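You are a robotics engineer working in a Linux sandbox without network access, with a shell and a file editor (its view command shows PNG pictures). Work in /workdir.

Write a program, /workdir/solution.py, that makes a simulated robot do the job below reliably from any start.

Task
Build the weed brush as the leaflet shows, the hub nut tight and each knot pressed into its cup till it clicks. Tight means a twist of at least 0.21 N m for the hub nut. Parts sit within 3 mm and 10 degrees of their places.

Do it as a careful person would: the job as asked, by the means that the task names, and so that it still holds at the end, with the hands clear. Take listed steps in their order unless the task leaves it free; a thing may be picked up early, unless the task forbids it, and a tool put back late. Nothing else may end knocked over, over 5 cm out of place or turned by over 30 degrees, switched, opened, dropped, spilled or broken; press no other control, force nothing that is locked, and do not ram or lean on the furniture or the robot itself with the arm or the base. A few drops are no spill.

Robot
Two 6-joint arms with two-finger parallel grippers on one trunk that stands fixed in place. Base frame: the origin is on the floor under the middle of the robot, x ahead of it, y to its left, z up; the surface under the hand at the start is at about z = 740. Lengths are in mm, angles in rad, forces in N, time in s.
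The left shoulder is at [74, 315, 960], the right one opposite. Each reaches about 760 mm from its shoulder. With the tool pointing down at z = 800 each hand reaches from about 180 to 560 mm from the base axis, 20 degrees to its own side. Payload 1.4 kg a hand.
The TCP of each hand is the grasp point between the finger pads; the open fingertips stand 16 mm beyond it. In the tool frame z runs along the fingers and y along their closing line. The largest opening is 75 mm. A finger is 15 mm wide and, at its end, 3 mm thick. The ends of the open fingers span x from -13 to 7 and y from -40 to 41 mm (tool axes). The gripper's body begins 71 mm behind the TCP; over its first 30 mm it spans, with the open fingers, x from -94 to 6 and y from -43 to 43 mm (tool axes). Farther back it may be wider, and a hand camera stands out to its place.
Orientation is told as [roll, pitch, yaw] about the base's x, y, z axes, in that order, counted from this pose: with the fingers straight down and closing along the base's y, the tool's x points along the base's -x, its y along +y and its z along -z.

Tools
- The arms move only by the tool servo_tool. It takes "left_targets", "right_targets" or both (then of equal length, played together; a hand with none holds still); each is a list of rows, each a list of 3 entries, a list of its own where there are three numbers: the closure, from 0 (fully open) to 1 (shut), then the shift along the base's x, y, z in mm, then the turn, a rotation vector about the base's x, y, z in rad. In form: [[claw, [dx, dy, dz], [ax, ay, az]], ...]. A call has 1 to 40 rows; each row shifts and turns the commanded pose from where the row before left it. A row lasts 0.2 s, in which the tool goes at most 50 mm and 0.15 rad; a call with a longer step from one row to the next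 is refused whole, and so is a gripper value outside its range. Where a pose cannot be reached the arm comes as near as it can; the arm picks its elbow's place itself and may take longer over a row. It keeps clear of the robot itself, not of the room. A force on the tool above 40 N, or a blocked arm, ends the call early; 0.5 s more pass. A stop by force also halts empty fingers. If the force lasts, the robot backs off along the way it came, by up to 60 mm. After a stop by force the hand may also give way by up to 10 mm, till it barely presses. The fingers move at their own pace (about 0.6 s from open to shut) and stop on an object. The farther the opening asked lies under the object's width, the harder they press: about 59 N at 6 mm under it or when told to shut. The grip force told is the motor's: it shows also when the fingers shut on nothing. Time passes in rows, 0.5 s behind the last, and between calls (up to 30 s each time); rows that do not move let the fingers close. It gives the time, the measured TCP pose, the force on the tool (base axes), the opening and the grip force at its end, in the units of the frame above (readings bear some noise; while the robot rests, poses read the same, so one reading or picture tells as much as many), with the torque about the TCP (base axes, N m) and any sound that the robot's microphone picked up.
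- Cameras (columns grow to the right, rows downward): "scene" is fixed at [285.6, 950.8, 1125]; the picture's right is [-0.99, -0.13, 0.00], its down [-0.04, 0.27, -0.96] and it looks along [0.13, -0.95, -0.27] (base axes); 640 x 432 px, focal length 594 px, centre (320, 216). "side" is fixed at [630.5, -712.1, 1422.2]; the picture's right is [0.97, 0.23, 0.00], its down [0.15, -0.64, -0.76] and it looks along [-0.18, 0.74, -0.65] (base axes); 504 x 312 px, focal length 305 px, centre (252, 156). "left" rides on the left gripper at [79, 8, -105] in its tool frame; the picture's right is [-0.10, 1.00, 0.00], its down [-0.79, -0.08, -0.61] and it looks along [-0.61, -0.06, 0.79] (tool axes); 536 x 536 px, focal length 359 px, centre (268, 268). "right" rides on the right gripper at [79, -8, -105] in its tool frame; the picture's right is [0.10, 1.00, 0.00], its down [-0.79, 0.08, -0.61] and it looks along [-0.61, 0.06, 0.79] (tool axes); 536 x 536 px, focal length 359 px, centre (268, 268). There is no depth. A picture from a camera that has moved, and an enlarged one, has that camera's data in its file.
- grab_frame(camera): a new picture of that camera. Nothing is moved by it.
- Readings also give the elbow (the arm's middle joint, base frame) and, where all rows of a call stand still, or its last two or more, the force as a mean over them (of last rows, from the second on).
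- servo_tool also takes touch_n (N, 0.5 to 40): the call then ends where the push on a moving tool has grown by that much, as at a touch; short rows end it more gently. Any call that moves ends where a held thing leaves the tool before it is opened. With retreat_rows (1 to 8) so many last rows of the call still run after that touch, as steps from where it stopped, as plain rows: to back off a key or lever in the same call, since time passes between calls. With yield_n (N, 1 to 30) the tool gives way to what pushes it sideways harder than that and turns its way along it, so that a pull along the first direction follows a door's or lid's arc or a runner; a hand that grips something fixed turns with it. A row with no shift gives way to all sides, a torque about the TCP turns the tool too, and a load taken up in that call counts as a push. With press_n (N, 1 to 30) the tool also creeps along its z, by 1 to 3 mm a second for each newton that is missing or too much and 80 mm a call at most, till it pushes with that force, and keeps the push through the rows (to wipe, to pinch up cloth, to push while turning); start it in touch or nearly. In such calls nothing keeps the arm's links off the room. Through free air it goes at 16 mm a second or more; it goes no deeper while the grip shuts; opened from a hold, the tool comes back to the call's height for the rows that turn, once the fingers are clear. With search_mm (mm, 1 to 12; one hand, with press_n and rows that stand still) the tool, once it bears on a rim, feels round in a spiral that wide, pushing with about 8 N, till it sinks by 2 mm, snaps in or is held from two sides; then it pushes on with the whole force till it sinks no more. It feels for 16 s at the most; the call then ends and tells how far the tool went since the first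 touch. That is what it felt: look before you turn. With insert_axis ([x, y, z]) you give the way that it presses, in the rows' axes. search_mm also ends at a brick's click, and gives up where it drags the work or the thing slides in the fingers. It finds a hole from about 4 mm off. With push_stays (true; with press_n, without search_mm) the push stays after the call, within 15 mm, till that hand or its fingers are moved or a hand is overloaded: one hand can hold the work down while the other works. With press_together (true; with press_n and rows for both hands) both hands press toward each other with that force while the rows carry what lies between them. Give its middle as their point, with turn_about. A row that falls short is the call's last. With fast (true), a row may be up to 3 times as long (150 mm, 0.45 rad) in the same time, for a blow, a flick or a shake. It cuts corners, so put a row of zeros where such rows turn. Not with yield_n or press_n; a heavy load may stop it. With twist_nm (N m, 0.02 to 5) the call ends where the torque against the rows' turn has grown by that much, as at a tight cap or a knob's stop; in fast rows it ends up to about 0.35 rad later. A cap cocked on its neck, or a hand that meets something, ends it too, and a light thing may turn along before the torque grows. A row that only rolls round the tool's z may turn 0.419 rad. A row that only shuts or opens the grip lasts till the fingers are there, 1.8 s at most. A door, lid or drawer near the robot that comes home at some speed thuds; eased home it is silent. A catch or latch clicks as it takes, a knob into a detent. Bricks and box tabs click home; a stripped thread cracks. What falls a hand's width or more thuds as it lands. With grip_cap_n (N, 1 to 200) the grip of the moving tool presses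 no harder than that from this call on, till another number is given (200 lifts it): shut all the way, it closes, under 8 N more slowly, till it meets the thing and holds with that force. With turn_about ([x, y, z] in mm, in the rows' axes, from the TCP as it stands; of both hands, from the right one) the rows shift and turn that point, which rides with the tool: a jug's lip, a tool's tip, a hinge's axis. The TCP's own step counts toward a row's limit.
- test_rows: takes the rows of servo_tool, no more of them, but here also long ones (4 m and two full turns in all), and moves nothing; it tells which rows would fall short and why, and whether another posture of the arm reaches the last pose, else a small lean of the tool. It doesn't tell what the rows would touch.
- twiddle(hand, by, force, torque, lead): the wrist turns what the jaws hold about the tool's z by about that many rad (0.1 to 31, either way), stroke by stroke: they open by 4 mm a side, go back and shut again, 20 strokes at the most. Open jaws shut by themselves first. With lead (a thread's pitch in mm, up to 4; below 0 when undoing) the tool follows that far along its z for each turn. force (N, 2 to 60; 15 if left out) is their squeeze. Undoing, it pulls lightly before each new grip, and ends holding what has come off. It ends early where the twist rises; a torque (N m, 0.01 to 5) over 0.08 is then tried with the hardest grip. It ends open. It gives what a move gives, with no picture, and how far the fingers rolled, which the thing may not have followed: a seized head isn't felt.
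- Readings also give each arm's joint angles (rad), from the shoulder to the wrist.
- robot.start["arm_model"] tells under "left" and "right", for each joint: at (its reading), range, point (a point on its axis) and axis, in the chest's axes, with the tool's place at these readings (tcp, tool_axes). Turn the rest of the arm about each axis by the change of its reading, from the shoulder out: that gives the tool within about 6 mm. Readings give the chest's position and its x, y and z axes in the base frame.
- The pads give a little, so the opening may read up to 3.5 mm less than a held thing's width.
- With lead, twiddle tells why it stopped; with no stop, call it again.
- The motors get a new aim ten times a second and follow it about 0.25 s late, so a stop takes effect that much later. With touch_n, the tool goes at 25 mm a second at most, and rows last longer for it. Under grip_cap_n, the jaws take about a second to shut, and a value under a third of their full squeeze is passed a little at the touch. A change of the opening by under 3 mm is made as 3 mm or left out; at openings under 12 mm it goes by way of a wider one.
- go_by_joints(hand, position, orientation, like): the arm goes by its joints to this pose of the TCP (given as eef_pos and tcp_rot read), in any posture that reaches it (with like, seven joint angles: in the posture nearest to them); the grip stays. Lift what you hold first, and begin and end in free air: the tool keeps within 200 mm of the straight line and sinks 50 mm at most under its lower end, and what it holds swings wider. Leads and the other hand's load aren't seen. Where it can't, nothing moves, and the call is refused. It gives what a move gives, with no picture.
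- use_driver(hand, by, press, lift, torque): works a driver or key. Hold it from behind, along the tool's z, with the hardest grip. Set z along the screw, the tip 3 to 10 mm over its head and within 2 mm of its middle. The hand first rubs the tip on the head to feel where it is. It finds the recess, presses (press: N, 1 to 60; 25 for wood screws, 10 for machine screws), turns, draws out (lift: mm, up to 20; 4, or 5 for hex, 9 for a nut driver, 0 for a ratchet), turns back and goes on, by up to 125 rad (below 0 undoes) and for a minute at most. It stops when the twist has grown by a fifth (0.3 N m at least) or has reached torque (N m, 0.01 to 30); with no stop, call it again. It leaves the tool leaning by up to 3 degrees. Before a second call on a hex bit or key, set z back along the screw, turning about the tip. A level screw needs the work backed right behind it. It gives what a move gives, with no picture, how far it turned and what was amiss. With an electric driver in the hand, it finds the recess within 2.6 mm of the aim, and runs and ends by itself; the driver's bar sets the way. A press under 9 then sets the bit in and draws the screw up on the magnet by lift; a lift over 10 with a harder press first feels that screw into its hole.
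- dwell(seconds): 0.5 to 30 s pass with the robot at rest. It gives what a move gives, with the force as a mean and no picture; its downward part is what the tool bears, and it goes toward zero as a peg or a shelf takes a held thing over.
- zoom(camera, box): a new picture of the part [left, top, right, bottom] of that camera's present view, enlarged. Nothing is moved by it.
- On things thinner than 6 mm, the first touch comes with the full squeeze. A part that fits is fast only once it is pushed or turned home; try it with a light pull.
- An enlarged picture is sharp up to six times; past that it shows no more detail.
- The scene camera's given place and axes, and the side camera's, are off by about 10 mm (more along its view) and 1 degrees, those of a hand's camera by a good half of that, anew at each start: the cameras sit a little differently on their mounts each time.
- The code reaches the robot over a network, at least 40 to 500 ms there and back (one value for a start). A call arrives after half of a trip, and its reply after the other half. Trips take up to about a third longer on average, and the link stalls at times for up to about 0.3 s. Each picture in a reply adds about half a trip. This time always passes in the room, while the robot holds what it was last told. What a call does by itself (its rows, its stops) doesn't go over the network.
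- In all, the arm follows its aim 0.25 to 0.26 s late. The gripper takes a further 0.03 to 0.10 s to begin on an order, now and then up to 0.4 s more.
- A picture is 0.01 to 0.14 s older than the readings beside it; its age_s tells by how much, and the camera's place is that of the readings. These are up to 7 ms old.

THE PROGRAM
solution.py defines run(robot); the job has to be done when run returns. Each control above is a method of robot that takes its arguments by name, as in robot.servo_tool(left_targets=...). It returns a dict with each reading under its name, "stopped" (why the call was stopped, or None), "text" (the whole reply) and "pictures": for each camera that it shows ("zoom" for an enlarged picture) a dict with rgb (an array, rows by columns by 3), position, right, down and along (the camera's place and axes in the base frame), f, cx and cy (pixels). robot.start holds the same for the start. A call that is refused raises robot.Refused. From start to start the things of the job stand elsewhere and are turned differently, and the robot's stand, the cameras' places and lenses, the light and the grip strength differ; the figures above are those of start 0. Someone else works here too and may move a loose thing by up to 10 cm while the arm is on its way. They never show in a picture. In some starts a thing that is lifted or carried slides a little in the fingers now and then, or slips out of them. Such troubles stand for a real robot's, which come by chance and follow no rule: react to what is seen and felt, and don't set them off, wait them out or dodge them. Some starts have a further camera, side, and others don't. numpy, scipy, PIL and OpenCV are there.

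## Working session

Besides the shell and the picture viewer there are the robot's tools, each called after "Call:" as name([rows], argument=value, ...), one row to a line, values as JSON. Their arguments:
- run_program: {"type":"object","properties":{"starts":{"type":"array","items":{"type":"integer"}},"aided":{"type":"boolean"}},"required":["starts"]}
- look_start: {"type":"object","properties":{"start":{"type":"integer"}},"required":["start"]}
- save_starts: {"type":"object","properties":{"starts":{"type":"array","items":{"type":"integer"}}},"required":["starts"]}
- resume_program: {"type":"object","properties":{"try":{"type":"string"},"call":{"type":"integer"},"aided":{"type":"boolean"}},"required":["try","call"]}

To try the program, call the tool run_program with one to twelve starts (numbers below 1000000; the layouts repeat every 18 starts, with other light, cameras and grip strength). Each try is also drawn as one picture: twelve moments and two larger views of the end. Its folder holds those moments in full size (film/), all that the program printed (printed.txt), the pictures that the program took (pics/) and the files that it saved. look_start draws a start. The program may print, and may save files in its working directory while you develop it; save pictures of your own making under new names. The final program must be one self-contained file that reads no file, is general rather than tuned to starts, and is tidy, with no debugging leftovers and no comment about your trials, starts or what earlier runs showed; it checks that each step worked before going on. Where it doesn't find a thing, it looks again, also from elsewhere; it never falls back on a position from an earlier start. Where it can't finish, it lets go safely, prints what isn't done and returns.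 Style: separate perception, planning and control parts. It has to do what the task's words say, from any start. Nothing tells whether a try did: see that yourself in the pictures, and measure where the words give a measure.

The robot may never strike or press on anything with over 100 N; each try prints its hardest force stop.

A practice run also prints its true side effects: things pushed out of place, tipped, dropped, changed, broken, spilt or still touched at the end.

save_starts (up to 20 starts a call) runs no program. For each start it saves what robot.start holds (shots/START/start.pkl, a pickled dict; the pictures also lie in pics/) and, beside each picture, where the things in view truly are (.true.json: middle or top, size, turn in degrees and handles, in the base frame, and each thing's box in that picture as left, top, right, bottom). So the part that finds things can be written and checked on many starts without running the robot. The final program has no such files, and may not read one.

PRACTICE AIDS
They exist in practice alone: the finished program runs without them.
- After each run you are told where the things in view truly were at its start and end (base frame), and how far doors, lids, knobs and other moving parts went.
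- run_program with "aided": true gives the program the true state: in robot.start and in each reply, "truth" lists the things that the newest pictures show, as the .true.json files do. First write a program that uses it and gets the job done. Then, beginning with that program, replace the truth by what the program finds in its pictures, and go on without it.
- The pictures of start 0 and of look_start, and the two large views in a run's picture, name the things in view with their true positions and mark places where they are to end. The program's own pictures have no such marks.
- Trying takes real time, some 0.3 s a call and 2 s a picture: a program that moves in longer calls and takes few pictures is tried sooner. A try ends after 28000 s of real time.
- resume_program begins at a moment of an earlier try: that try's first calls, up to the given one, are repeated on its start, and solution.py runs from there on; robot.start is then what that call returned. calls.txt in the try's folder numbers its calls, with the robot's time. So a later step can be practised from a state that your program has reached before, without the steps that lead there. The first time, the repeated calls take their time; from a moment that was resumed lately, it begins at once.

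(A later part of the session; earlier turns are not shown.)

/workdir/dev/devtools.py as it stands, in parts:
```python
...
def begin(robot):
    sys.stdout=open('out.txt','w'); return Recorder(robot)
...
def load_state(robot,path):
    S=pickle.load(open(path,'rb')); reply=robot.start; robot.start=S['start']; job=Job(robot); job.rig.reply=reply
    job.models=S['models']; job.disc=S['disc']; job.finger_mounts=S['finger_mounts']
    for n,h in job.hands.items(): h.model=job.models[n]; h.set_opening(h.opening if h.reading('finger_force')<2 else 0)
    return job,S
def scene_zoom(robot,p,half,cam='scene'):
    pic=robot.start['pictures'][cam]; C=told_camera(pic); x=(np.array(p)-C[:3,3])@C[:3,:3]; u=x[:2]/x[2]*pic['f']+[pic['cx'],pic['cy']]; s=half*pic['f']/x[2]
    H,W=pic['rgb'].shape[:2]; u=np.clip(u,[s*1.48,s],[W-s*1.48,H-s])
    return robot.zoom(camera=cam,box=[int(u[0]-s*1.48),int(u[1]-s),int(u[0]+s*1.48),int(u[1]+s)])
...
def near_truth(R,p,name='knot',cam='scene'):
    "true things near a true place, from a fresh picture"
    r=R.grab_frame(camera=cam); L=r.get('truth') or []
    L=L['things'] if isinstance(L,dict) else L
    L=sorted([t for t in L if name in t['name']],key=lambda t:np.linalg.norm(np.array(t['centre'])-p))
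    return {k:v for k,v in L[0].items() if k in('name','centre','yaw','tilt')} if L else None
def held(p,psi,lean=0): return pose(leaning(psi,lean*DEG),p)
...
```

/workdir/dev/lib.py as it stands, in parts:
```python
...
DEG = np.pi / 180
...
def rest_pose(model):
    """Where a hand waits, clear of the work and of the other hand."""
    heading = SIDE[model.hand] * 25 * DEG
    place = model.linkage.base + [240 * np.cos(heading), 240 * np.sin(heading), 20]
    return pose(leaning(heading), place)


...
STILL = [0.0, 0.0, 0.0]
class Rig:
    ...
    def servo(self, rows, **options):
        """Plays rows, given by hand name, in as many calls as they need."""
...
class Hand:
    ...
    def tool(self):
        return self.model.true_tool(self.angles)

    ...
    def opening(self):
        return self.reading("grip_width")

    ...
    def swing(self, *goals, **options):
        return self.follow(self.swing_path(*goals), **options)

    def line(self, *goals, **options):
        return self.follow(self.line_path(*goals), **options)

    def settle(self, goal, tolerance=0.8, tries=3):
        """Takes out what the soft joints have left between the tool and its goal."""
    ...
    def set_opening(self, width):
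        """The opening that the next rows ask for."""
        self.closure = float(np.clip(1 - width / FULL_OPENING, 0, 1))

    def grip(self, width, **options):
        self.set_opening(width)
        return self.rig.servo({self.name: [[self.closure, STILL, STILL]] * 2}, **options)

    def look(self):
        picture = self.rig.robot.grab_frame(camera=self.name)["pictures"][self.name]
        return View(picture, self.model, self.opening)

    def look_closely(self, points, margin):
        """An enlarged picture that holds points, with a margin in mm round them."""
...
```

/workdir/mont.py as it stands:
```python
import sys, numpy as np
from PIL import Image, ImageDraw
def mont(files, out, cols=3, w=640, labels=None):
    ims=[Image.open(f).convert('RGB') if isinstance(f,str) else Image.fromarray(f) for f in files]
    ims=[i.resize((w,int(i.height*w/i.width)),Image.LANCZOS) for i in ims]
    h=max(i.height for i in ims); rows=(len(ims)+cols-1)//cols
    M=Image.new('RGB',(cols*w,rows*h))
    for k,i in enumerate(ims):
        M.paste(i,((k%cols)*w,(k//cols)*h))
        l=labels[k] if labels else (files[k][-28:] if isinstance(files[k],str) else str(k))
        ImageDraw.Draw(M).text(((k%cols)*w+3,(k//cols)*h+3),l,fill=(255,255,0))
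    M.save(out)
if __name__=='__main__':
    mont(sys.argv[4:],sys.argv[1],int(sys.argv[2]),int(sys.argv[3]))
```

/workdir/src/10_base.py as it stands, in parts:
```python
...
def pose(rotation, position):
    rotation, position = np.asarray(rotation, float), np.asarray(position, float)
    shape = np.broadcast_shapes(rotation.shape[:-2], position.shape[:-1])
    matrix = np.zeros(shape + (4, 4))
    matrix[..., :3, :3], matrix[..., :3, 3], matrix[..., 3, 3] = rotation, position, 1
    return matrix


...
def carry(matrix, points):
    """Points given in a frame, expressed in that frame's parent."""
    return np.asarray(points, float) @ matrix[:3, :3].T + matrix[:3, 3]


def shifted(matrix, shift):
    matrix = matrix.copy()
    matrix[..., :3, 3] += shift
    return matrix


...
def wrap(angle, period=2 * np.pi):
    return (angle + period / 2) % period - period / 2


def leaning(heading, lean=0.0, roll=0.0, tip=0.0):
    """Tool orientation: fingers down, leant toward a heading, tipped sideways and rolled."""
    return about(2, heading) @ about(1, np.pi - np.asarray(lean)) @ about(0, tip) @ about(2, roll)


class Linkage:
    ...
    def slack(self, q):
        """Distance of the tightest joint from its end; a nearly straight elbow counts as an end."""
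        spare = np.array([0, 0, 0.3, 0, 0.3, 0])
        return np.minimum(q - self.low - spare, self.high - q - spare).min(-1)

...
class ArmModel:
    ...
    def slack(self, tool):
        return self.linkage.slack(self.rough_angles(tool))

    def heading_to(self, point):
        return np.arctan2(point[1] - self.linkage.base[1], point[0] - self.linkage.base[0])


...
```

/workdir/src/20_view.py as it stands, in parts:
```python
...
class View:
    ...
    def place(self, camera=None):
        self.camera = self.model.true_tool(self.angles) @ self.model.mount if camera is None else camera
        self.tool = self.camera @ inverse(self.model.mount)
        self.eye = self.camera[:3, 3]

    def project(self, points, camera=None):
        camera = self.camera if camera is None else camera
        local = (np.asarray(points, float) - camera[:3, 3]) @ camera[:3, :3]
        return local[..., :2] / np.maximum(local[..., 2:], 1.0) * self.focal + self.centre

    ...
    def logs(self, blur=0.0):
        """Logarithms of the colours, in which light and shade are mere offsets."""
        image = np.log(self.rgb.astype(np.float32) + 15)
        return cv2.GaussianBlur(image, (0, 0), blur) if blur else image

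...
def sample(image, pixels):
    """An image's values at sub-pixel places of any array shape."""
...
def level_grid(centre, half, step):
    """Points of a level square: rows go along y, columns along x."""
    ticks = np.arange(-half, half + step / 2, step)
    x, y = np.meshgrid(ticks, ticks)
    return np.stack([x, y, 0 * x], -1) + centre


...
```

View /workdir/tmp/a.png

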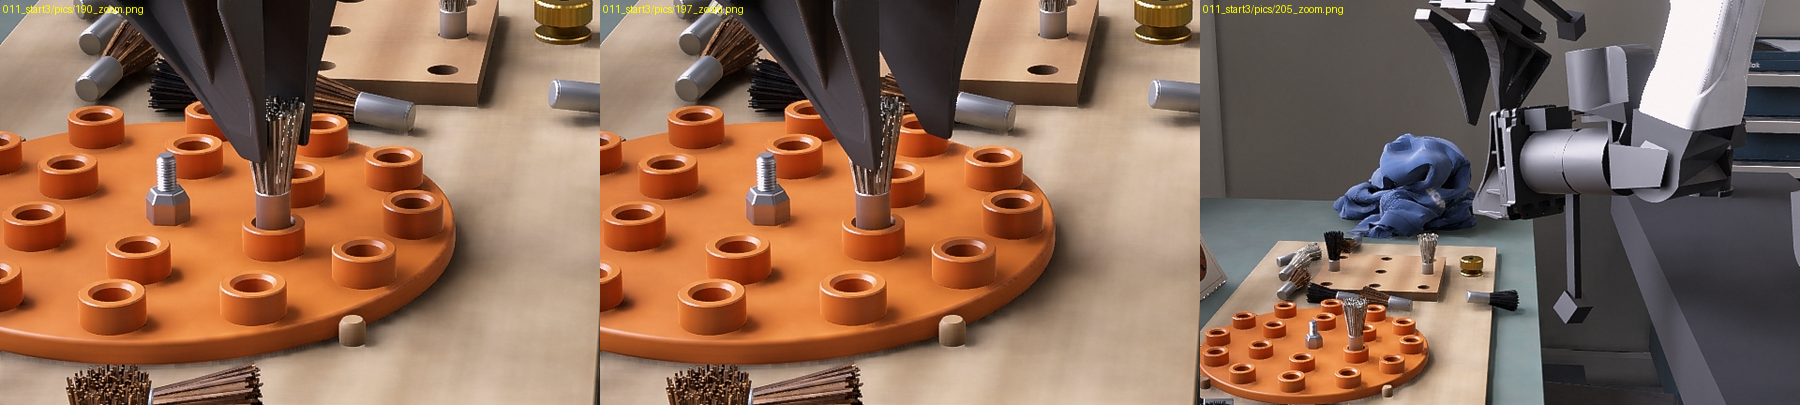

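```bash
cd /workdir
cat > solution.py <<'E'
import sys; sys.path.insert(0,'/workdir/dev')
from devtools import *
def run(robot):
    R=begin(robot); job,S=load_state(R,'/workdir/tmp/cal3.pkl')
    h=job.hands['left']
    for c,yaw,s in (([368,267,758.],-163,57),([519,371,758.],59,50)):
        a=(yaw-90)*DEG; d=np.array([np.cos(a),np.sin(a),0]); p=np.array(c)+d*(s-30.5); p[2]=768
        psi=h.model.heading_to(p); psi=psi+wrap(a-psi,np.pi); T=held(p,psi,0 if s==57 else 12); print('slack',h.model.slack(T)/DEG,'psi',psi/DEG,a/DEG)
        h.set_opening(40); h.swing(shifted(T,[0,0,60]),rest=2); h.line(shifted(T,[0,0,15])); h.settle(shifted(T,[0,0,15]));h.line(T); h.settle(T)
        h.grip(0,grip_cap_n=8); h.look(); h.line(shifted(T,[0,0,70]),rest=3); print(near_truth(R,h.tool[:3,3],cam='left'))
        for cap in (5,3,2,1.5,1):
            h.grip(0,grip_cap_n=cap); R.dwell(seconds=2); print(cap,near_truth(R,h.tool[:3,3],cam='left'))
        h.line(shifted(T,[0,0,10]),speed=.3); h.grip(40); h.line(shifted(T,[0,0,100]))
E
```

```text
(no output)
```

Call:
resume_program(try="007_start3", call=65, aided=true)

```text
start 3: the program ran to its end; ended at 191 s after 57 calls; force stops 0; side effects: none; picture: runs/012_start3/film.png
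truly, at the start (base frame, mm): drive hub middle [433.0, 404.0, 756.0], turned -123.0 degrees; hub nut middle [356.0, -261.0, 759.0], turned 12.0 degrees; white knot middle [410.0, 225.0, 779.0], turned -90.0 degrees; white knot middle [368.0, 267.0, 758.0], turned -163.0 degrees; white knot middle [410.0, 337.0, 779.0], turned -90.0 degrees; white knot middle [586.0, -231.0, 758.0], turned 4.0 degrees; white knot middle [410.0, -221.0, 779.0], turned -90.0 degrees; white knot middle [591.0, -282.0, 758.0], turned -31.0 degrees; brown knot middle [470.0, 197.0, 758.0], turned 77.0 degrees; brown knot middle [470.0, 281.0, 779.0], turned -90.0 degrees; brown knot middle [519.0, 371.0, 758.0], turned 59.0 degrees; brown knot middle [449.0, -117.0, 758.0], turned 93.0 degrees; brown knot middle [572.0, -162.0, 758.0], turned 150.0 degrees; brown knot middle [531.0, -351.0, 758.0], turned -173.0 degrees; black knot middle [579.0, 177.0, 758.0], turned 124.0 degrees; black knot middle [530.0, 281.0, 779.0], turned -90.0 degrees
truly, at the end (base frame, mm): drive hub middle [433.0, 404.0, 756.0], turned -123.0 degrees; hub nut middle [356.0, -261.0, 759.0], turned 12.0 degrees; white knot middle [410.0, 225.0, 779.0], turned -90.0 degrees; white knot middle [364.0, 264.0, 759.0], turned -168.0 degrees; white knot middle [410.0, 337.0, 779.0], turned -90.0 degrees; white knot middle [586.0, -231.0, 759.0], turned 6.0 degrees; white knot middle [410.0, -221.0, 779.0], turned -90.0 degrees; white knot middle [591.0, -282.0, 759.0], turned -29.0 degrees; brown knot middle [470.0, 197.0, 759.0], turned 75.0 degrees; brown knot middle [470.0, 281.0, 779.0], turned -90.0 degrees; brown knot middle [516.0, 374.0, 759.0], turned -85.0 degrees; brown knot middle [449.0, -117.0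, 759.0], turned 95.0 degrees; brown knot middle [572.0, -162.0, 759.0], turned 149.0 degrees; brown knot middle [531.0, -351.0, 759.0], turned -171.0 degrees; black knot middle [579.0, 177.0, 759.0], turned 126.0 degrees; black knot middle [530.0, 281.0, 779.0], turned -90.0 degrees
```

```bash
cd /workdir; d=$(ls -d runs/*_start3 | tail -1); cut -c1-200 $d/out.txt | grep -v "l\[1\]\|dwell"; python3 mont.py tmp/a.png 4 400 $(ls $d/pics/*left.png | tail -14 | sed -n '1p;2p;4p;7p;8p;9p;11p;14p')
```

```text
slack 39.729984741077814 psi -73.00000000000001 -252.99999999999997
  #1 t=119.3  l[17] p=[360.4, 292.3, 830.0] F=[-0.3, -0.3, 1.1] w=40.0/0.0   
  #2 t=120.5  l[3] p=[361.1, 294.4, 781.0] F=[-1.0, 0.5, 0.7] w=40.0/0.1   
  #6 t=123.8  l[2] p=[361.9, 294.1, 770.2] F=[0.5, 0.5, 0.7] w=40.0/0.0   
  #8 t=126.8  l[2] p=[359.5, 292.2, 765.9] F=[-0.4, -0.4, 0.3] w=23.5/5.6 {'grip_cap_n': 8}  
  #10 t=129.0  l[7] p=[358.9, 293.0, 834.0] F=[-0.5, -0.9, -0.1] w=23.5/5.4   
{'name': 'white knot', 'centre': [361.0, 265.0, 826.0], 'yaw': -168.0, 'tilt': 85}
  #12 t=130.1  l[2] p=[358.9, 293.0, 834.1] F=[-0.2, 0.0, -0.7] w=23.5/5.7 {'grip_cap_n': 5}  
5 {'name': 'white knot', 'centre': [361.0, 265.0, 826.0], 'yaw': -168.0, 'tilt': 85}
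  #15 t=133.8  l[2] p=[359.0, 293.0, 834.2] F=[-0.3, -0.8, -1.3] w=23.5/5.5 {'grip_cap_n': 3}  
3 {'name': 'white knot', 'centre': [361.0, 265.0, 826.0], 'yaw': -168.0, 'tilt': 85}
  #18 t=137.5  l[2] p=[359.1, 293.0, 834.3] F=[-0.3, 0.4, -0.9] w=23.5/5.1 {'grip_cap_n': 2}  
2 {'name': 'white knot', 'centre': [361.0, 265.0, 826.0], 'yaw': -168.0, 'tilt': 85}
  #21 t=141.3  l[2] p=[359.3, 293.0, 834.3] F=[0.1, 0.0, -0.6] w=23.5/5.2 {'grip_cap_n': 1.5}  
1.5 {'name': 'white knot', 'centre': [361.0, 265.0, 826.0], 'yaw': -168.0, 'tilt': 85}
  #24 t=145.0  l[2] p=[359.3, 292.9, 834.4] F=[0.4, -0.5, -1.2] w=23.5/5.4 {'grip_cap_n': 1}  
1 {'name': 'white knot', 'centre': [362.0, 265.0, 826.0], 'yaw': -167.0, 'tilt': 85}
  #27 t=149.7  l[7] p=[362.2, 292.9, 781.0] F=[0.8, -1.1, 0.1] w=23.5/5.6   
  #28 t=150.8  l[2] p=[363.3, 292.9, 780.7] F=[0.7, -1.9, 0.0] w=39.4/0.1   
  #29 t=152.2  l[4] p=[356.7, 297.8, 864.1] F=[0.0, -0.9, -0.5] w=39.4/0.1   
slack 30.09971355045447 psi -31.0 -31.0
  #30 t=154.8  l[10] p=[539.8, 356.5, 831.3] F=[0.5, 1.0, 0.4] w=39.4/0.0   
  #31 t=156.0  l[3] p=[537.3, 358.8, 781.0] F=[-4.7, -1.0, -0.3] w=39.4/0.0   
  #32 t=157.0  l[2] p=[539.0, 358.6, 769.1] F=[-1.5, -0.1, 0.3] w=39.4/0.0   
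  #36 t=165.2  l[2] p=[536.8, 356.6, 767.4] F=[1.7, -2.1, 3.0] w=30.7/5.4 {'grip_cap_n': 8}  
  #38 t=167.8  l[7] p=[533.9, 360.7, 828.1] F=[-5.5, -0.5, -0.1] w=0.0/18.8   
{'name': 'brown knot', 'centre': [516.0, 374.0, 759.0], 'yaw': -85.0, 'tilt': 85}
  #40 t=168.9  l[2] p=[534.1, 361.0, 829.0] F=[-0.6, -0.3, -0.3] w=0.0/17.8 {'grip_cap_n': 5}  
5 {'name': 'brown knot', 'centre': [516.0, 374.0, 759.0], 'yaw': -85.0, 'tilt': 85}
  #43 t=172.6  l[2] p=[534.1, 361.0, 829.0] F=[-1.2, -0.7, 0.4] w=0.0/17.9 {'grip_cap_n': 3}  
3 {'name': 'brown knot', 'centre': [516.0, 374.0, 759.0], 'yaw': -85.0, 'tilt': 85}
  #46 t=176.3  l[2] p=[534.2, 361.1, 829.1] F=[-0.3, 0.7, -0.3] w=0.0/17.7 {'grip_cap_n': 2}  
2 {'name': 'brown knot', 'centre': [516.0, 374.0, 759.0], 'yaw': -85.0, 'tilt': 85}
  #49 t=180.0  l[2] p=[534.3, 361.1, 829.1] F=[-0.4, -0.2, 0.5] w=0.0/17.9 {'grip_cap_n': 1.5}  
1.5 {'name': 'brown knot', 'centre': [516.0, 374.0, 759.0], 'yaw': -85.0, 'tilt': 85}
  #52 t=183.7  l[2] p=[534.3, 361.1, 829.1] F=[-0.3, -0.1, -0.1] w=0.0/17.9 {'grip_cap_n': 1}  
1 {'name': 'brown knot', 'centre': [516.0, 374.0, 759.0], 'yaw': -85.0, 'tilt': 85}
  #55 t=188.2  l[6] p=[537.5, 361.0, 780.5] F=[1.0, 0.4, -0.4] w=0.0/18.2   
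  #56 t=189.4  l[2] p=[536.7, 360.8, 776.9] F=[1.1, -0.2, 0.6] w=40.0/0.0   
  #57 t=190.8  l[4] p=[532.8, 359.3, 860.9] F=[-2.7, -1.0, -0.9] w=40.0/0.0   
```

View /workdir/tmp/a.png

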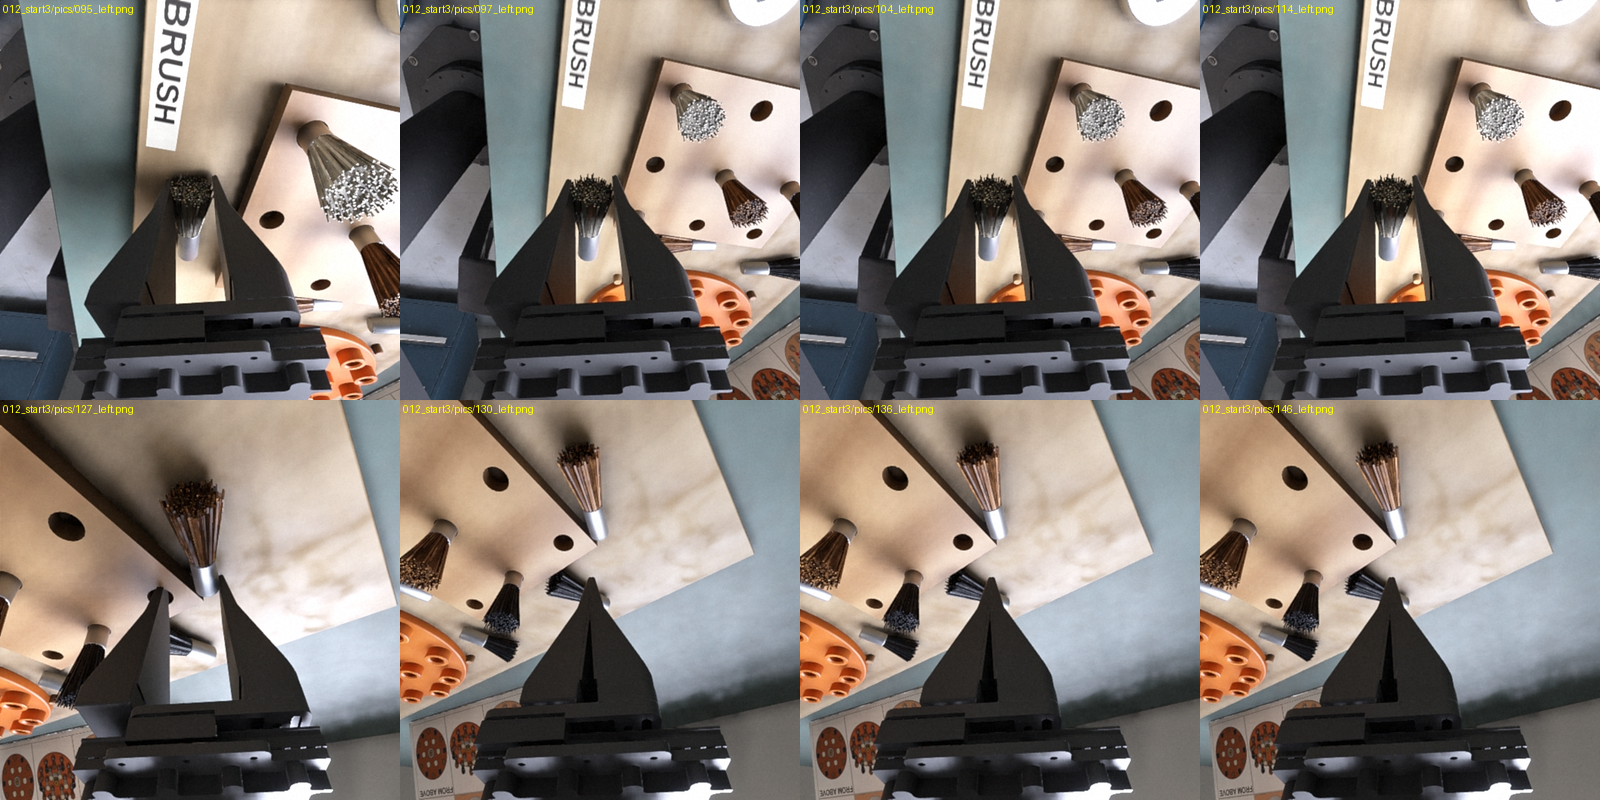

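```bash
cd /workdir
cat > tmp/feat.py <<'E'
import sys; sys.path.insert(0,'/workdir/dev')
from devtools import *
import mont
def survey(s):
    S=pickle.load(open(f'tmp/cal{s}.pkl','rb')); V=pickle.load(open(f'runs/007_start{s}/views.pkl','rb'))
    for v in V: v.model=S['models'][v.model.hand]; v.place()
    return S,V
if __name__=='__main__':
    ims=[]
    for s,i in ((1,2),(1,8),(3,8),(0,2),(0,8),(2,8),(10,2),(16,8)):
        S,V=survey(s); v=V[i]; L=v.logs(0.6)
        side=1 if i<6 else -1
        g=carry(S['disc'],level_grid([20,side*235,-13],130,0.7)); u=v.project(g)
        wood=np.median(sample(L,u).reshape(-1,3),0); D=L-wood
        lum=D.mean(2); blue=D[...,2]-D[...,0]; 
        raw=v.logs().mean(2); hf=raw-cv2.GaussianBlur(raw,(0,0),1.2); tex=np.sqrt(cv2.GaussianBlur(hf**2,(0,0),2))
        def f(a,lo,hi): return cv2.applyColorMap(np.clip((sample(a,u)-lo)/(hi-lo)*255,0,255).astype(np.uint8),cv2.COLORMAP_JET)[...,::-1]
        ims.append([sample(v.rgb,u),f(blue,-.5,.5),f(tex,0,.2)])
    mont.mont([ims[i+j*4][k] for j in range(2) for k in range(3) for i in range(4)][:24],'tmp/a.png',8,240)
    mont.mont([ims[i][k] for k in range(3) for i in range(8)],'tmp/a.png',8,245)
E
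./py tmp/feat.py
```

```text
(no output)
```

View /workdir/tmp/a.png

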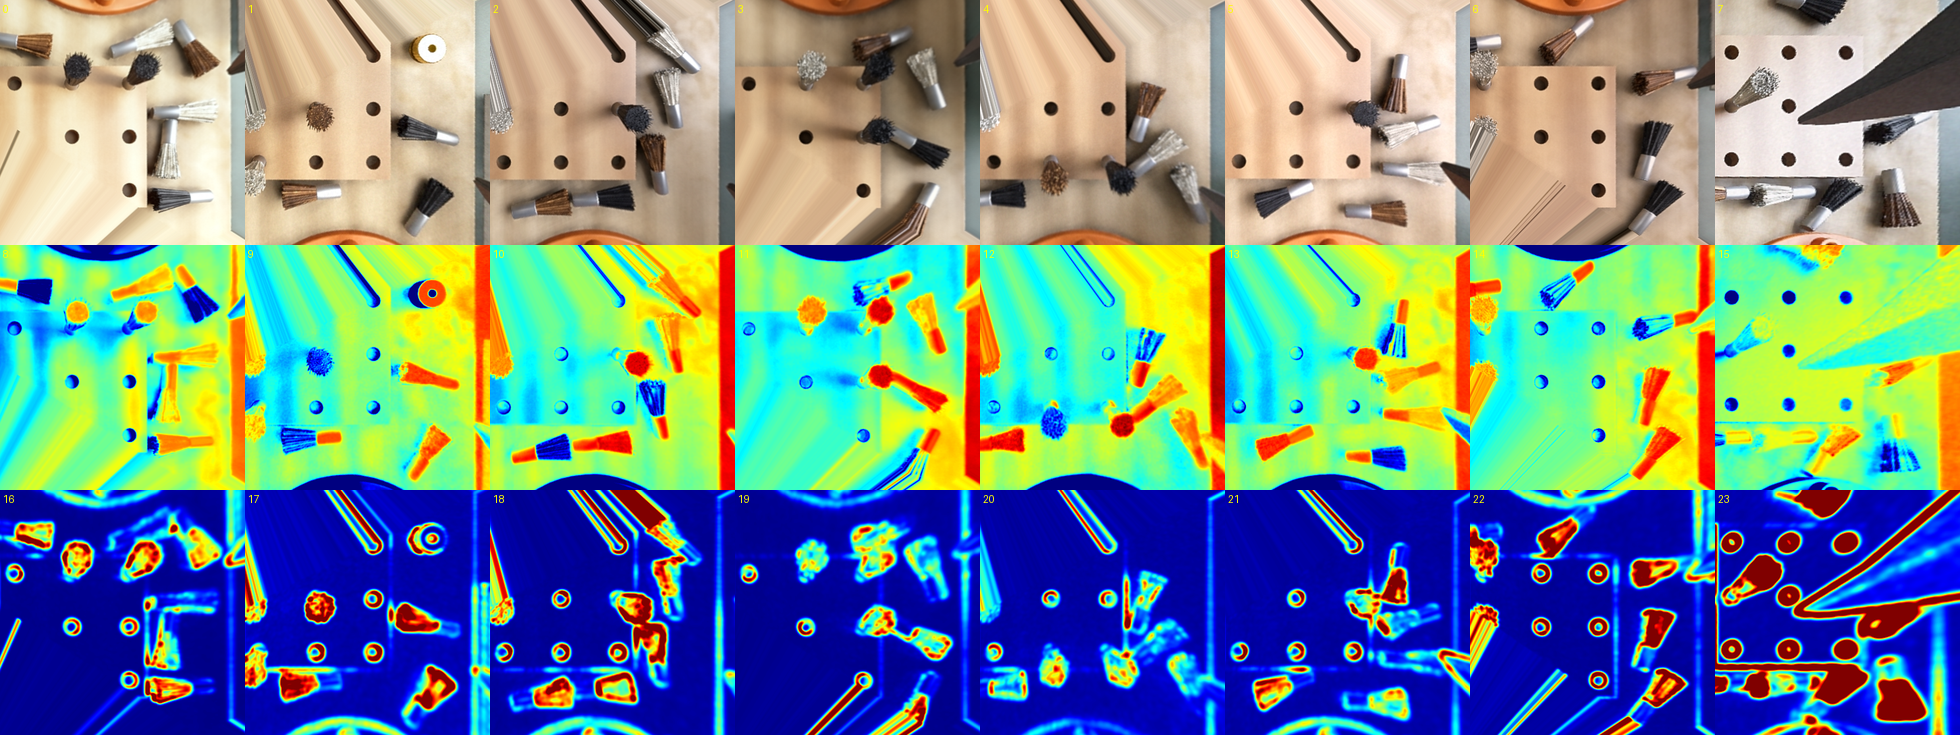

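```bash
cd /workdir; cat >> dev/devtools.py <<'E'
def padded(p,psi,lean,at=(0,0,10)):
    Rm=leaning(psi,lean*DEG); return pose(Rm,np.array(p)-Rm@at)
def rectify(v,c,half,step): return sample(v.rgb,v.project(level_grid(c,half,step)))[::-1]
E
cat > solution.py <<'E'
import sys; sys.path.insert(0,'/workdir/dev')
from devtools import *
def run(robot):
    R=begin(robot); job,S=load_state(R,'/workdir/tmp/cal3.pkl'); V=[]
    h=job.hands['left']; sp=job.disc[:3,3]; hub=np.array([433,404,759.])
    psi=h.model.heading_to(sp); T=padded(sp+[0,0,55],psi,22); print(h.model.slack(T)/DEG)
    h.swing(shifted(T,[0,0,50]),T,rest=4); V.append(h.look_closely(sp,25))
    T=pose(leaning(psi,10*DEG,80*DEG,-15*DEG),sp+[0,0,70]); print(h.model.slack(T)/DEG); h.swing(T,rest=4); V.append(h.look_closely(sp,25))
    psi=h.model.heading_to(hub); T=padded(hub+[0,0,70],psi,0); h.swing(shifted(h.tool,[0,0,50]),shifted(T,[0,0,50]),T,rest=4); V.append(h.look_closely(hub,32))
    g=job.hands['right']; nut=np.array([356,-261,762.]); T=padded(nut+[0,0,60],g.model.heading_to(nut),22); g.swing(T,rest=4); V.append(g.look_closely(nut,25))
    pickle.dump(V,open('views.pkl','wb'))
E
```

```text
(no output)
```

Call:
resume_program(try="007_start3", call=65, aided=true)

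```text
start 3: the program ran to its end; ended at 133 s after 8 calls; force stops 0; side effects: none; picture: runs/013_start3/film.png
truly, at the start (base frame, mm): drive hub middle [433.0, 404.0, 756.0], turned -123.0 degrees; hub nut middle [356.0, -261.0, 759.0], turned 12.0 degrees; white knot middle [410.0, 225.0, 779.0], turned -90.0 degrees; white knot middle [368.0, 267.0, 758.0], turned -163.0 degrees; white knot middle [410.0, 337.0, 779.0], turned -90.0 degrees; white knot middle [586.0, -231.0, 758.0], turned 4.0 degrees; white knot middle [410.0, -221.0, 779.0], turned -90.0 degrees; white knot middle [591.0, -282.0, 758.0], turned -31.0 degrees; brown knot middle [470.0, 197.0, 758.0], turned 77.0 degrees; brown knot middle [470.0, 281.0, 779.0], turned -90.0 degrees; brown knot middle [519.0, 371.0, 758.0], turned 59.0 degrees; brown knot middle [449.0, -117.0, 758.0], turned 93.0 degrees; brown knot middle [572.0, -162.0, 758.0], turned 150.0 degrees; brown knot middle [531.0, -351.0, 758.0], turned -173.0 degrees; black knot middle [579.0, 177.0, 758.0], turned 124.0 degrees; black knot middle [530.0, 281.0, 779.0], turned -90.0 degrees
truly, at the end (base frame, mm): drive hub middle [433.0, 404.0, 756.0], turned -123.0 degrees; hub nut middle [382.0, -324.0, 759.0], turned 1.0 degrees; white knot middle [410.0, 225.0, 779.0], turned -90.0 degrees; white knot middle [368.0, 267.0, 758.0], turned -163.0 degrees; white knot middle [410.0, 337.0, 779.0], turned -90.0 degrees; white knot middle [586.0, -231.0, 758.0], turned 4.0 degrees; white knot middle [410.0, -221.0, 779.0], turned -90.0 degrees; white knot middle [591.0, -282.0, 758.0], turned -31.0 degrees; brown knot middle [470.0, 197.0, 758.0], turned 77.0 degrees; brown knot middle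 [470.0, 281.0, 779.0], turned -90.0 degrees; brown knot middle [519.0, 371.0, 758.0], turned 59.0 degrees; brown knot middle [449.0, -117.0, 758.0], turned 93.0 degrees; brown knot middle [572.0, -162.0, 758.0], turned 150.0 degrees; brown knot middle [531.0, -351.0, 758.0], turned -173.0 degrees; black knot middle [579.0, 177.0, 758.0], turned 124.0 degrees; black knot middle [530.0, 281.0, 779.0], turned -90.0 degrees
```

```bash
cd /workdir; d=$(ls -d runs/*_start3 | tail -1); echo $d; cut -c1-200 $d/out.txt; tail -1 $d/calls.txt; ./py - <<E
import sys; sys.path.insert(0,'/workdir/dev')
from devtools import *
import mont
V=pickle.load(open('$d/views.pkl','rb'))
mont.mont([v.rgb for v in V]+[rectify(V[0],[505,30,768],25,.1),rectify(V[1],[505,30,768],25,.1),rectify(V[2],[433,404,764],25,.1),rectify(V[3],[356,-261,770],25,.1)],'tmp/a.png',4,420)
E
```

```text
runs/013_start3
29.14087756076398
  #1 t=119.7  l[19] p=[504.1, 34.4, 838.8] F=[-0.4, -0.4, 1.1] w=75.1/0.0   
10.476440930129847
  #3 t=123.8  l[17] p=[511.1, 39.3, 835.8] F=[-0.1, -0.3, -0.6] w=75.1/0.0   
  #5 t=129.9  l[27] p=[432.7, 402.0, 842.9] F=[0.0, -0.4, -0.6] w=75.1/0.1   
  #7 t=133.3  r[13] p=[351.2, -261.8, 830.4] F=[0.4, 0.3, 0.5] w=75.1/0.0   
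73 133.3 s zoom
```

View /workdir/tmp/a.png

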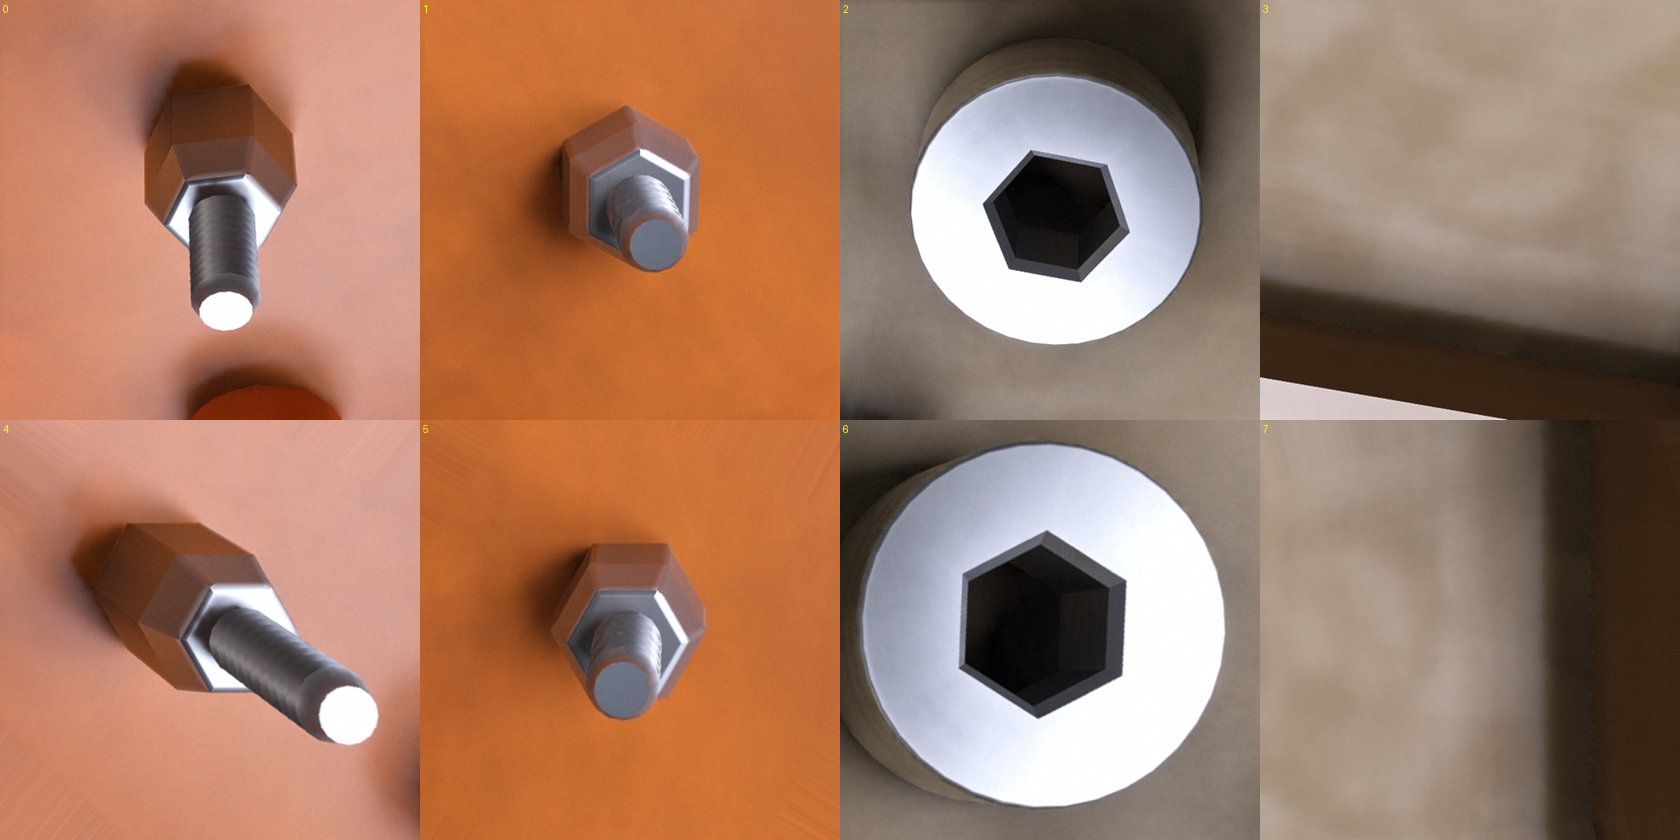

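```bash
cd /workdir; cat > solution.py <<'E'
import sys; sys.path.insert(0,'/workdir/dev')
from devtools import *
def run(robot):
    R=begin(robot); job,S=load_state(R,'/workdir/tmp/cal3.pkl'); V=[]
    h=job.hands['left']; sp=job.disc[:3,3]; hub=np.array([433,404,759.]); g=job.hands['right']
    T=padded(hub,-4*DEG,22); h.set_opening(62); h.line(shifted(T,[0,0,25])); h.settle(shifted(T,[0,0,25])); h.line(T); h.settle(T); h.grip(0,grip_cap_n=200)
    h.line(shifted(T,[0,0,110])); print(near_truth(R,h.tool[:3,3],'drive','left'),carry(h.tool,[0,0,10]))
    T=padded(np.r_[sp[:2],768],-31*DEG,22); h.swing(shifted(T,[0,0,100]),shifted(T,[0,0,42]),rest=3); h.settle(shifted(T,[0,0,42])); print(near_truth(R,h.tool[:3,3],'drive','left'),carry(h.tool,[0,0,10]))
    h.line(shifted(T,[0,0,20]),speed=.3); h.settle(shifted(T,[0,0,20]));  scene_zoom(R,sp,50)
    h.line(shifted(T,[0,0,-10]),speed=.2,rest=3); print(near_truth(R,h.tool[:3,3],'drive','left'),carry(h.tool,[0,0,10])); scene_zoom(R,sp,50)
    job.rig.servo({'left':[[1,[0,0,4],STILL]]*2}); h.grip(58); h.line(shifted(h.tool,[-10,5,60])); print(near_truth(R,sp,'drive','left')); h.look_closely(sp,35)
    h.swing(rest_pose(h.model))
    nut=np.array([382,-324,763.]); T=padded(nut,g.model.heading_to(nut),25); g.set_opening(48); g.line(shifted(T,[0,0,50]),rest=3); g.look_closely(nut,25)
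    g.line(shifted(T,[0,0,25])); g.settle(shifted(T,[0,0,25])); g.line(T); g.settle(T); g.grip(0,grip_cap_n=200)
    g.line(shifted(T,[0,0,110])); print(near_truth(R,g.tool[:3,3],'nut','right'),carry(g.tool,[0,0,10]))
    T=padded(np.r_[sp[:2],810],g.model.heading_to(sp),25); print(g.model.slack(T)/DEG); g.swing(shifted(T,[0,0,60]),T,rest=3); g.settle(T); print(near_truth(R,g.tool[:3,3],'nut','right'),carry(g.tool,[0,0,10])); scene_zoom(R,sp+[0,0,15],50)
E
```

```text
(no output)
```

Call:
resume_program(try="013_start3", call=73, aided=true)

```text
start 3: the program ran to its end; ended at 183 s after 48 calls; force stops 0; side effects: wb nut is still touched; picture: runs/014_start3/film.png
truly, at the start (base frame, mm): drive hub middle [433.0, 404.0, 756.0], turned -123.0 degrees; hub nut middle [356.0, -261.0, 759.0], turned 12.0 degrees; white knot middle [410.0, 225.0, 779.0], turned -90.0 degrees; white knot middle [368.0, 267.0, 758.0], turned -163.0 degrees; white knot middle [410.0, 337.0, 779.0], turned -90.0 degrees; white knot middle [586.0, -231.0, 758.0], turned 4.0 degrees; white knot middle [410.0, -221.0, 779.0], turned -90.0 degrees; white knot middle [591.0, -282.0, 758.0], turned -31.0 degrees; brown knot middle [470.0, 197.0, 758.0], turned 77.0 degrees; brown knot middle [470.0, 281.0, 779.0], turned -90.0 degrees; brown knot middle [519.0, 371.0, 758.0], turned 59.0 degrees; brown knot middle [449.0, -117.0, 758.0], turned 93.0 degrees; brown knot middle [572.0, -162.0, 758.0], turned 150.0 degrees; brown knot middle [531.0, -351.0, 758.0], turned -173.0 degrees; black knot middle [579.0, 177.0, 758.0], turned 124.0 degrees; black knot middle [530.0, 281.0, 779.0], turned -90.0 degrees
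truly, at the end (base frame, mm): drive hub middle [505.0, 30.0, 766.0], turned -150.0 degrees; hub nut middle [504.0, 29.0, 806.0], turned 42.0 degrees; white knot middle [410.0, 225.0, 779.0], turned -90.0 degrees; white knot middle [368.0, 267.0, 758.0], turned -163.0 degrees; white knot middle [410.0, 337.0, 779.0], turned -90.0 degrees; white knot middle [586.0, -231.0, 758.0], turned 4.0 degrees; white knot middle [410.0, -221.0, 779.0], turned -90.0 degrees; white knot middle [591.0, -282.0, 758.0], turned -31.0 degrees; brown knot middle [470.0, 197.0, 758.0], turned 77.0 degrees; brown knot middle [470.0, 281.0, 779.0], turned -90.0 degrees; brown knot middle [519.0, 371.0, 758.0], turned 59.0 degrees; brown knot middle [449.0, -117.0, 758.0], turned 93.0 degrees; brown knot middle [572.0, -162.0, 758.0], turned 150.0 degrees; brown knot middle [531.0, -351.0, 758.0], turned -173.0 degrees; black knot middle [579.0, 177.0, 758.0], turned 124.0 degrees; black knot middle [530.0, 281.0, 779.0], turned -90.0 degrees
```

```bash
cd /workdir; d=$(ls -d runs/*_start3 | tail -1); echo $d; cut -c1-200 $d/out.txt | grep -v "\[1\] p"; tail -1 $d/calls.txt; python3 mont.py tmp/a.png 4 450 $(ls $d/pics/*.png | tail -11 | sed -n '2p;3p;5p;7p;8p;10p;11p')
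```

```text
runs/014_start3
  #1 t=135.4  l[7] p=[431.4, 397.8, 784.3] F=[1.2, 0.6, 0.6] w=62.1/0.0   
  #5 t=138.8  l[2] p=[432.3, 400.7, 766.5] F=[0.1, 0.3, 0.4] w=62.1/0.0   
  #9 t=143.0  l[2] p=[428.7, 400.5, 762.5] F=[0.0, -0.8, 0.5] w=42.9/55.2 {'grip_cap_n': 200}  
  #10 t=144.8  l[5] p=[430.1, 399.7, 869.8] F=[-1.0, -0.4, -1.1] w=42.9/55.3   
{'name': 'drive hub', 'centre': [433.0, 404.0, 863.0], 'yaw': -123.0, 'tilt': 0} [432.37 403.39 864.79]
  #12 t=148.7  l[16] p=[505.2, 36.2, 824.5] F=[0.0, -0.4, 0.4] w=42.9/54.8   
{'name': 'drive hub', 'centre': [504.0, 29.0, 808.0], 'yaw': -150.0, 'tilt': 0} [505.18  30.85 808.81]
  #17 t=152.7  l[4] p=[505.0, 37.3, 793.7] F=[-1.5, 0.9, -0.5] w=42.9/54.9   
  #22 t=157.7  l[9] p=[504.9, 37.2, 773.6] F=[0.4, -0.1, 2.3] w=42.9/54.6   
{'name': 'drive hub', 'centre': [505.0, 30.0, 767.0], 'yaw': -150.0, 'tilt': 1} [506.13  30.06 767.59]
  #25 t=158.9  l[2] p=[504.6, 36.9, 773.9] F=[1.1, 0.2, 0.2] w=42.9/54.0   
  #26 t=160.1  l[2] p=[504.6, 37.0, 773.9] F=[0.5, -0.4, 0.7] w=57.7/0.0   
  #27 t=161.5  l[4] p=[494.8, 43.0, 830.7] F=[-0.2, 0.5, -1.0] w=57.7/0.2   
{'name': 'drive hub', 'centre': [505.0, 30.0, 766.0], 'yaw': -150.0, 'tilt': 0}
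  #30 t=165.3  l[14] p=[282.7, 391.9, 987.1] F=[2.5, -0.6, 1.2] w=57.7/0.0   
  #31 t=167.3  r[7] p=[376.0, -324.6, 819.6] F=[0.3, 0.0, -0.9] w=48.1/0.1   
  #33 t=168.5  r[2] p=[378.2, -323.5, 798.1] F=[-1.8, -0.1, 0.6] w=48.1/0.0   
  #37 t=172.0  r[2] p=[377.4, -324.7, 773.1] F=[0.9, -1.2, 1.0] w=48.1/0.0   
  #41 t=175.6  r[2] p=[377.8, -323.1, 769.9] F=[-0.9, 0.8, -0.1] w=28.7/55.2 {'grip_cap_n': 200}  
  #42 t=177.2  r[5] p=[373.0, -323.0, 874.7] F=[-0.2, 0.4, -1.1] w=28.7/54.8   
{'name': 'hub nut', 'centre': [376.0, -323.0, 864.0], 'yaw': 1.0, 'tilt': 1} [ 376.97 -323.41  867.52]
25.904842739293745
  #44 t=181.1  r[16] p=[504.5, 25.9, 823.7] F=[-0.3, -0.1, 0.3] w=28.7/55.2   
{'name': 'hub nut', 'centre': [504.0, 29.0, 806.0], 'yaw': 42.0, 'tilt': 0} [505.11  29.9  810.33]
121 182.9 s zoom
```

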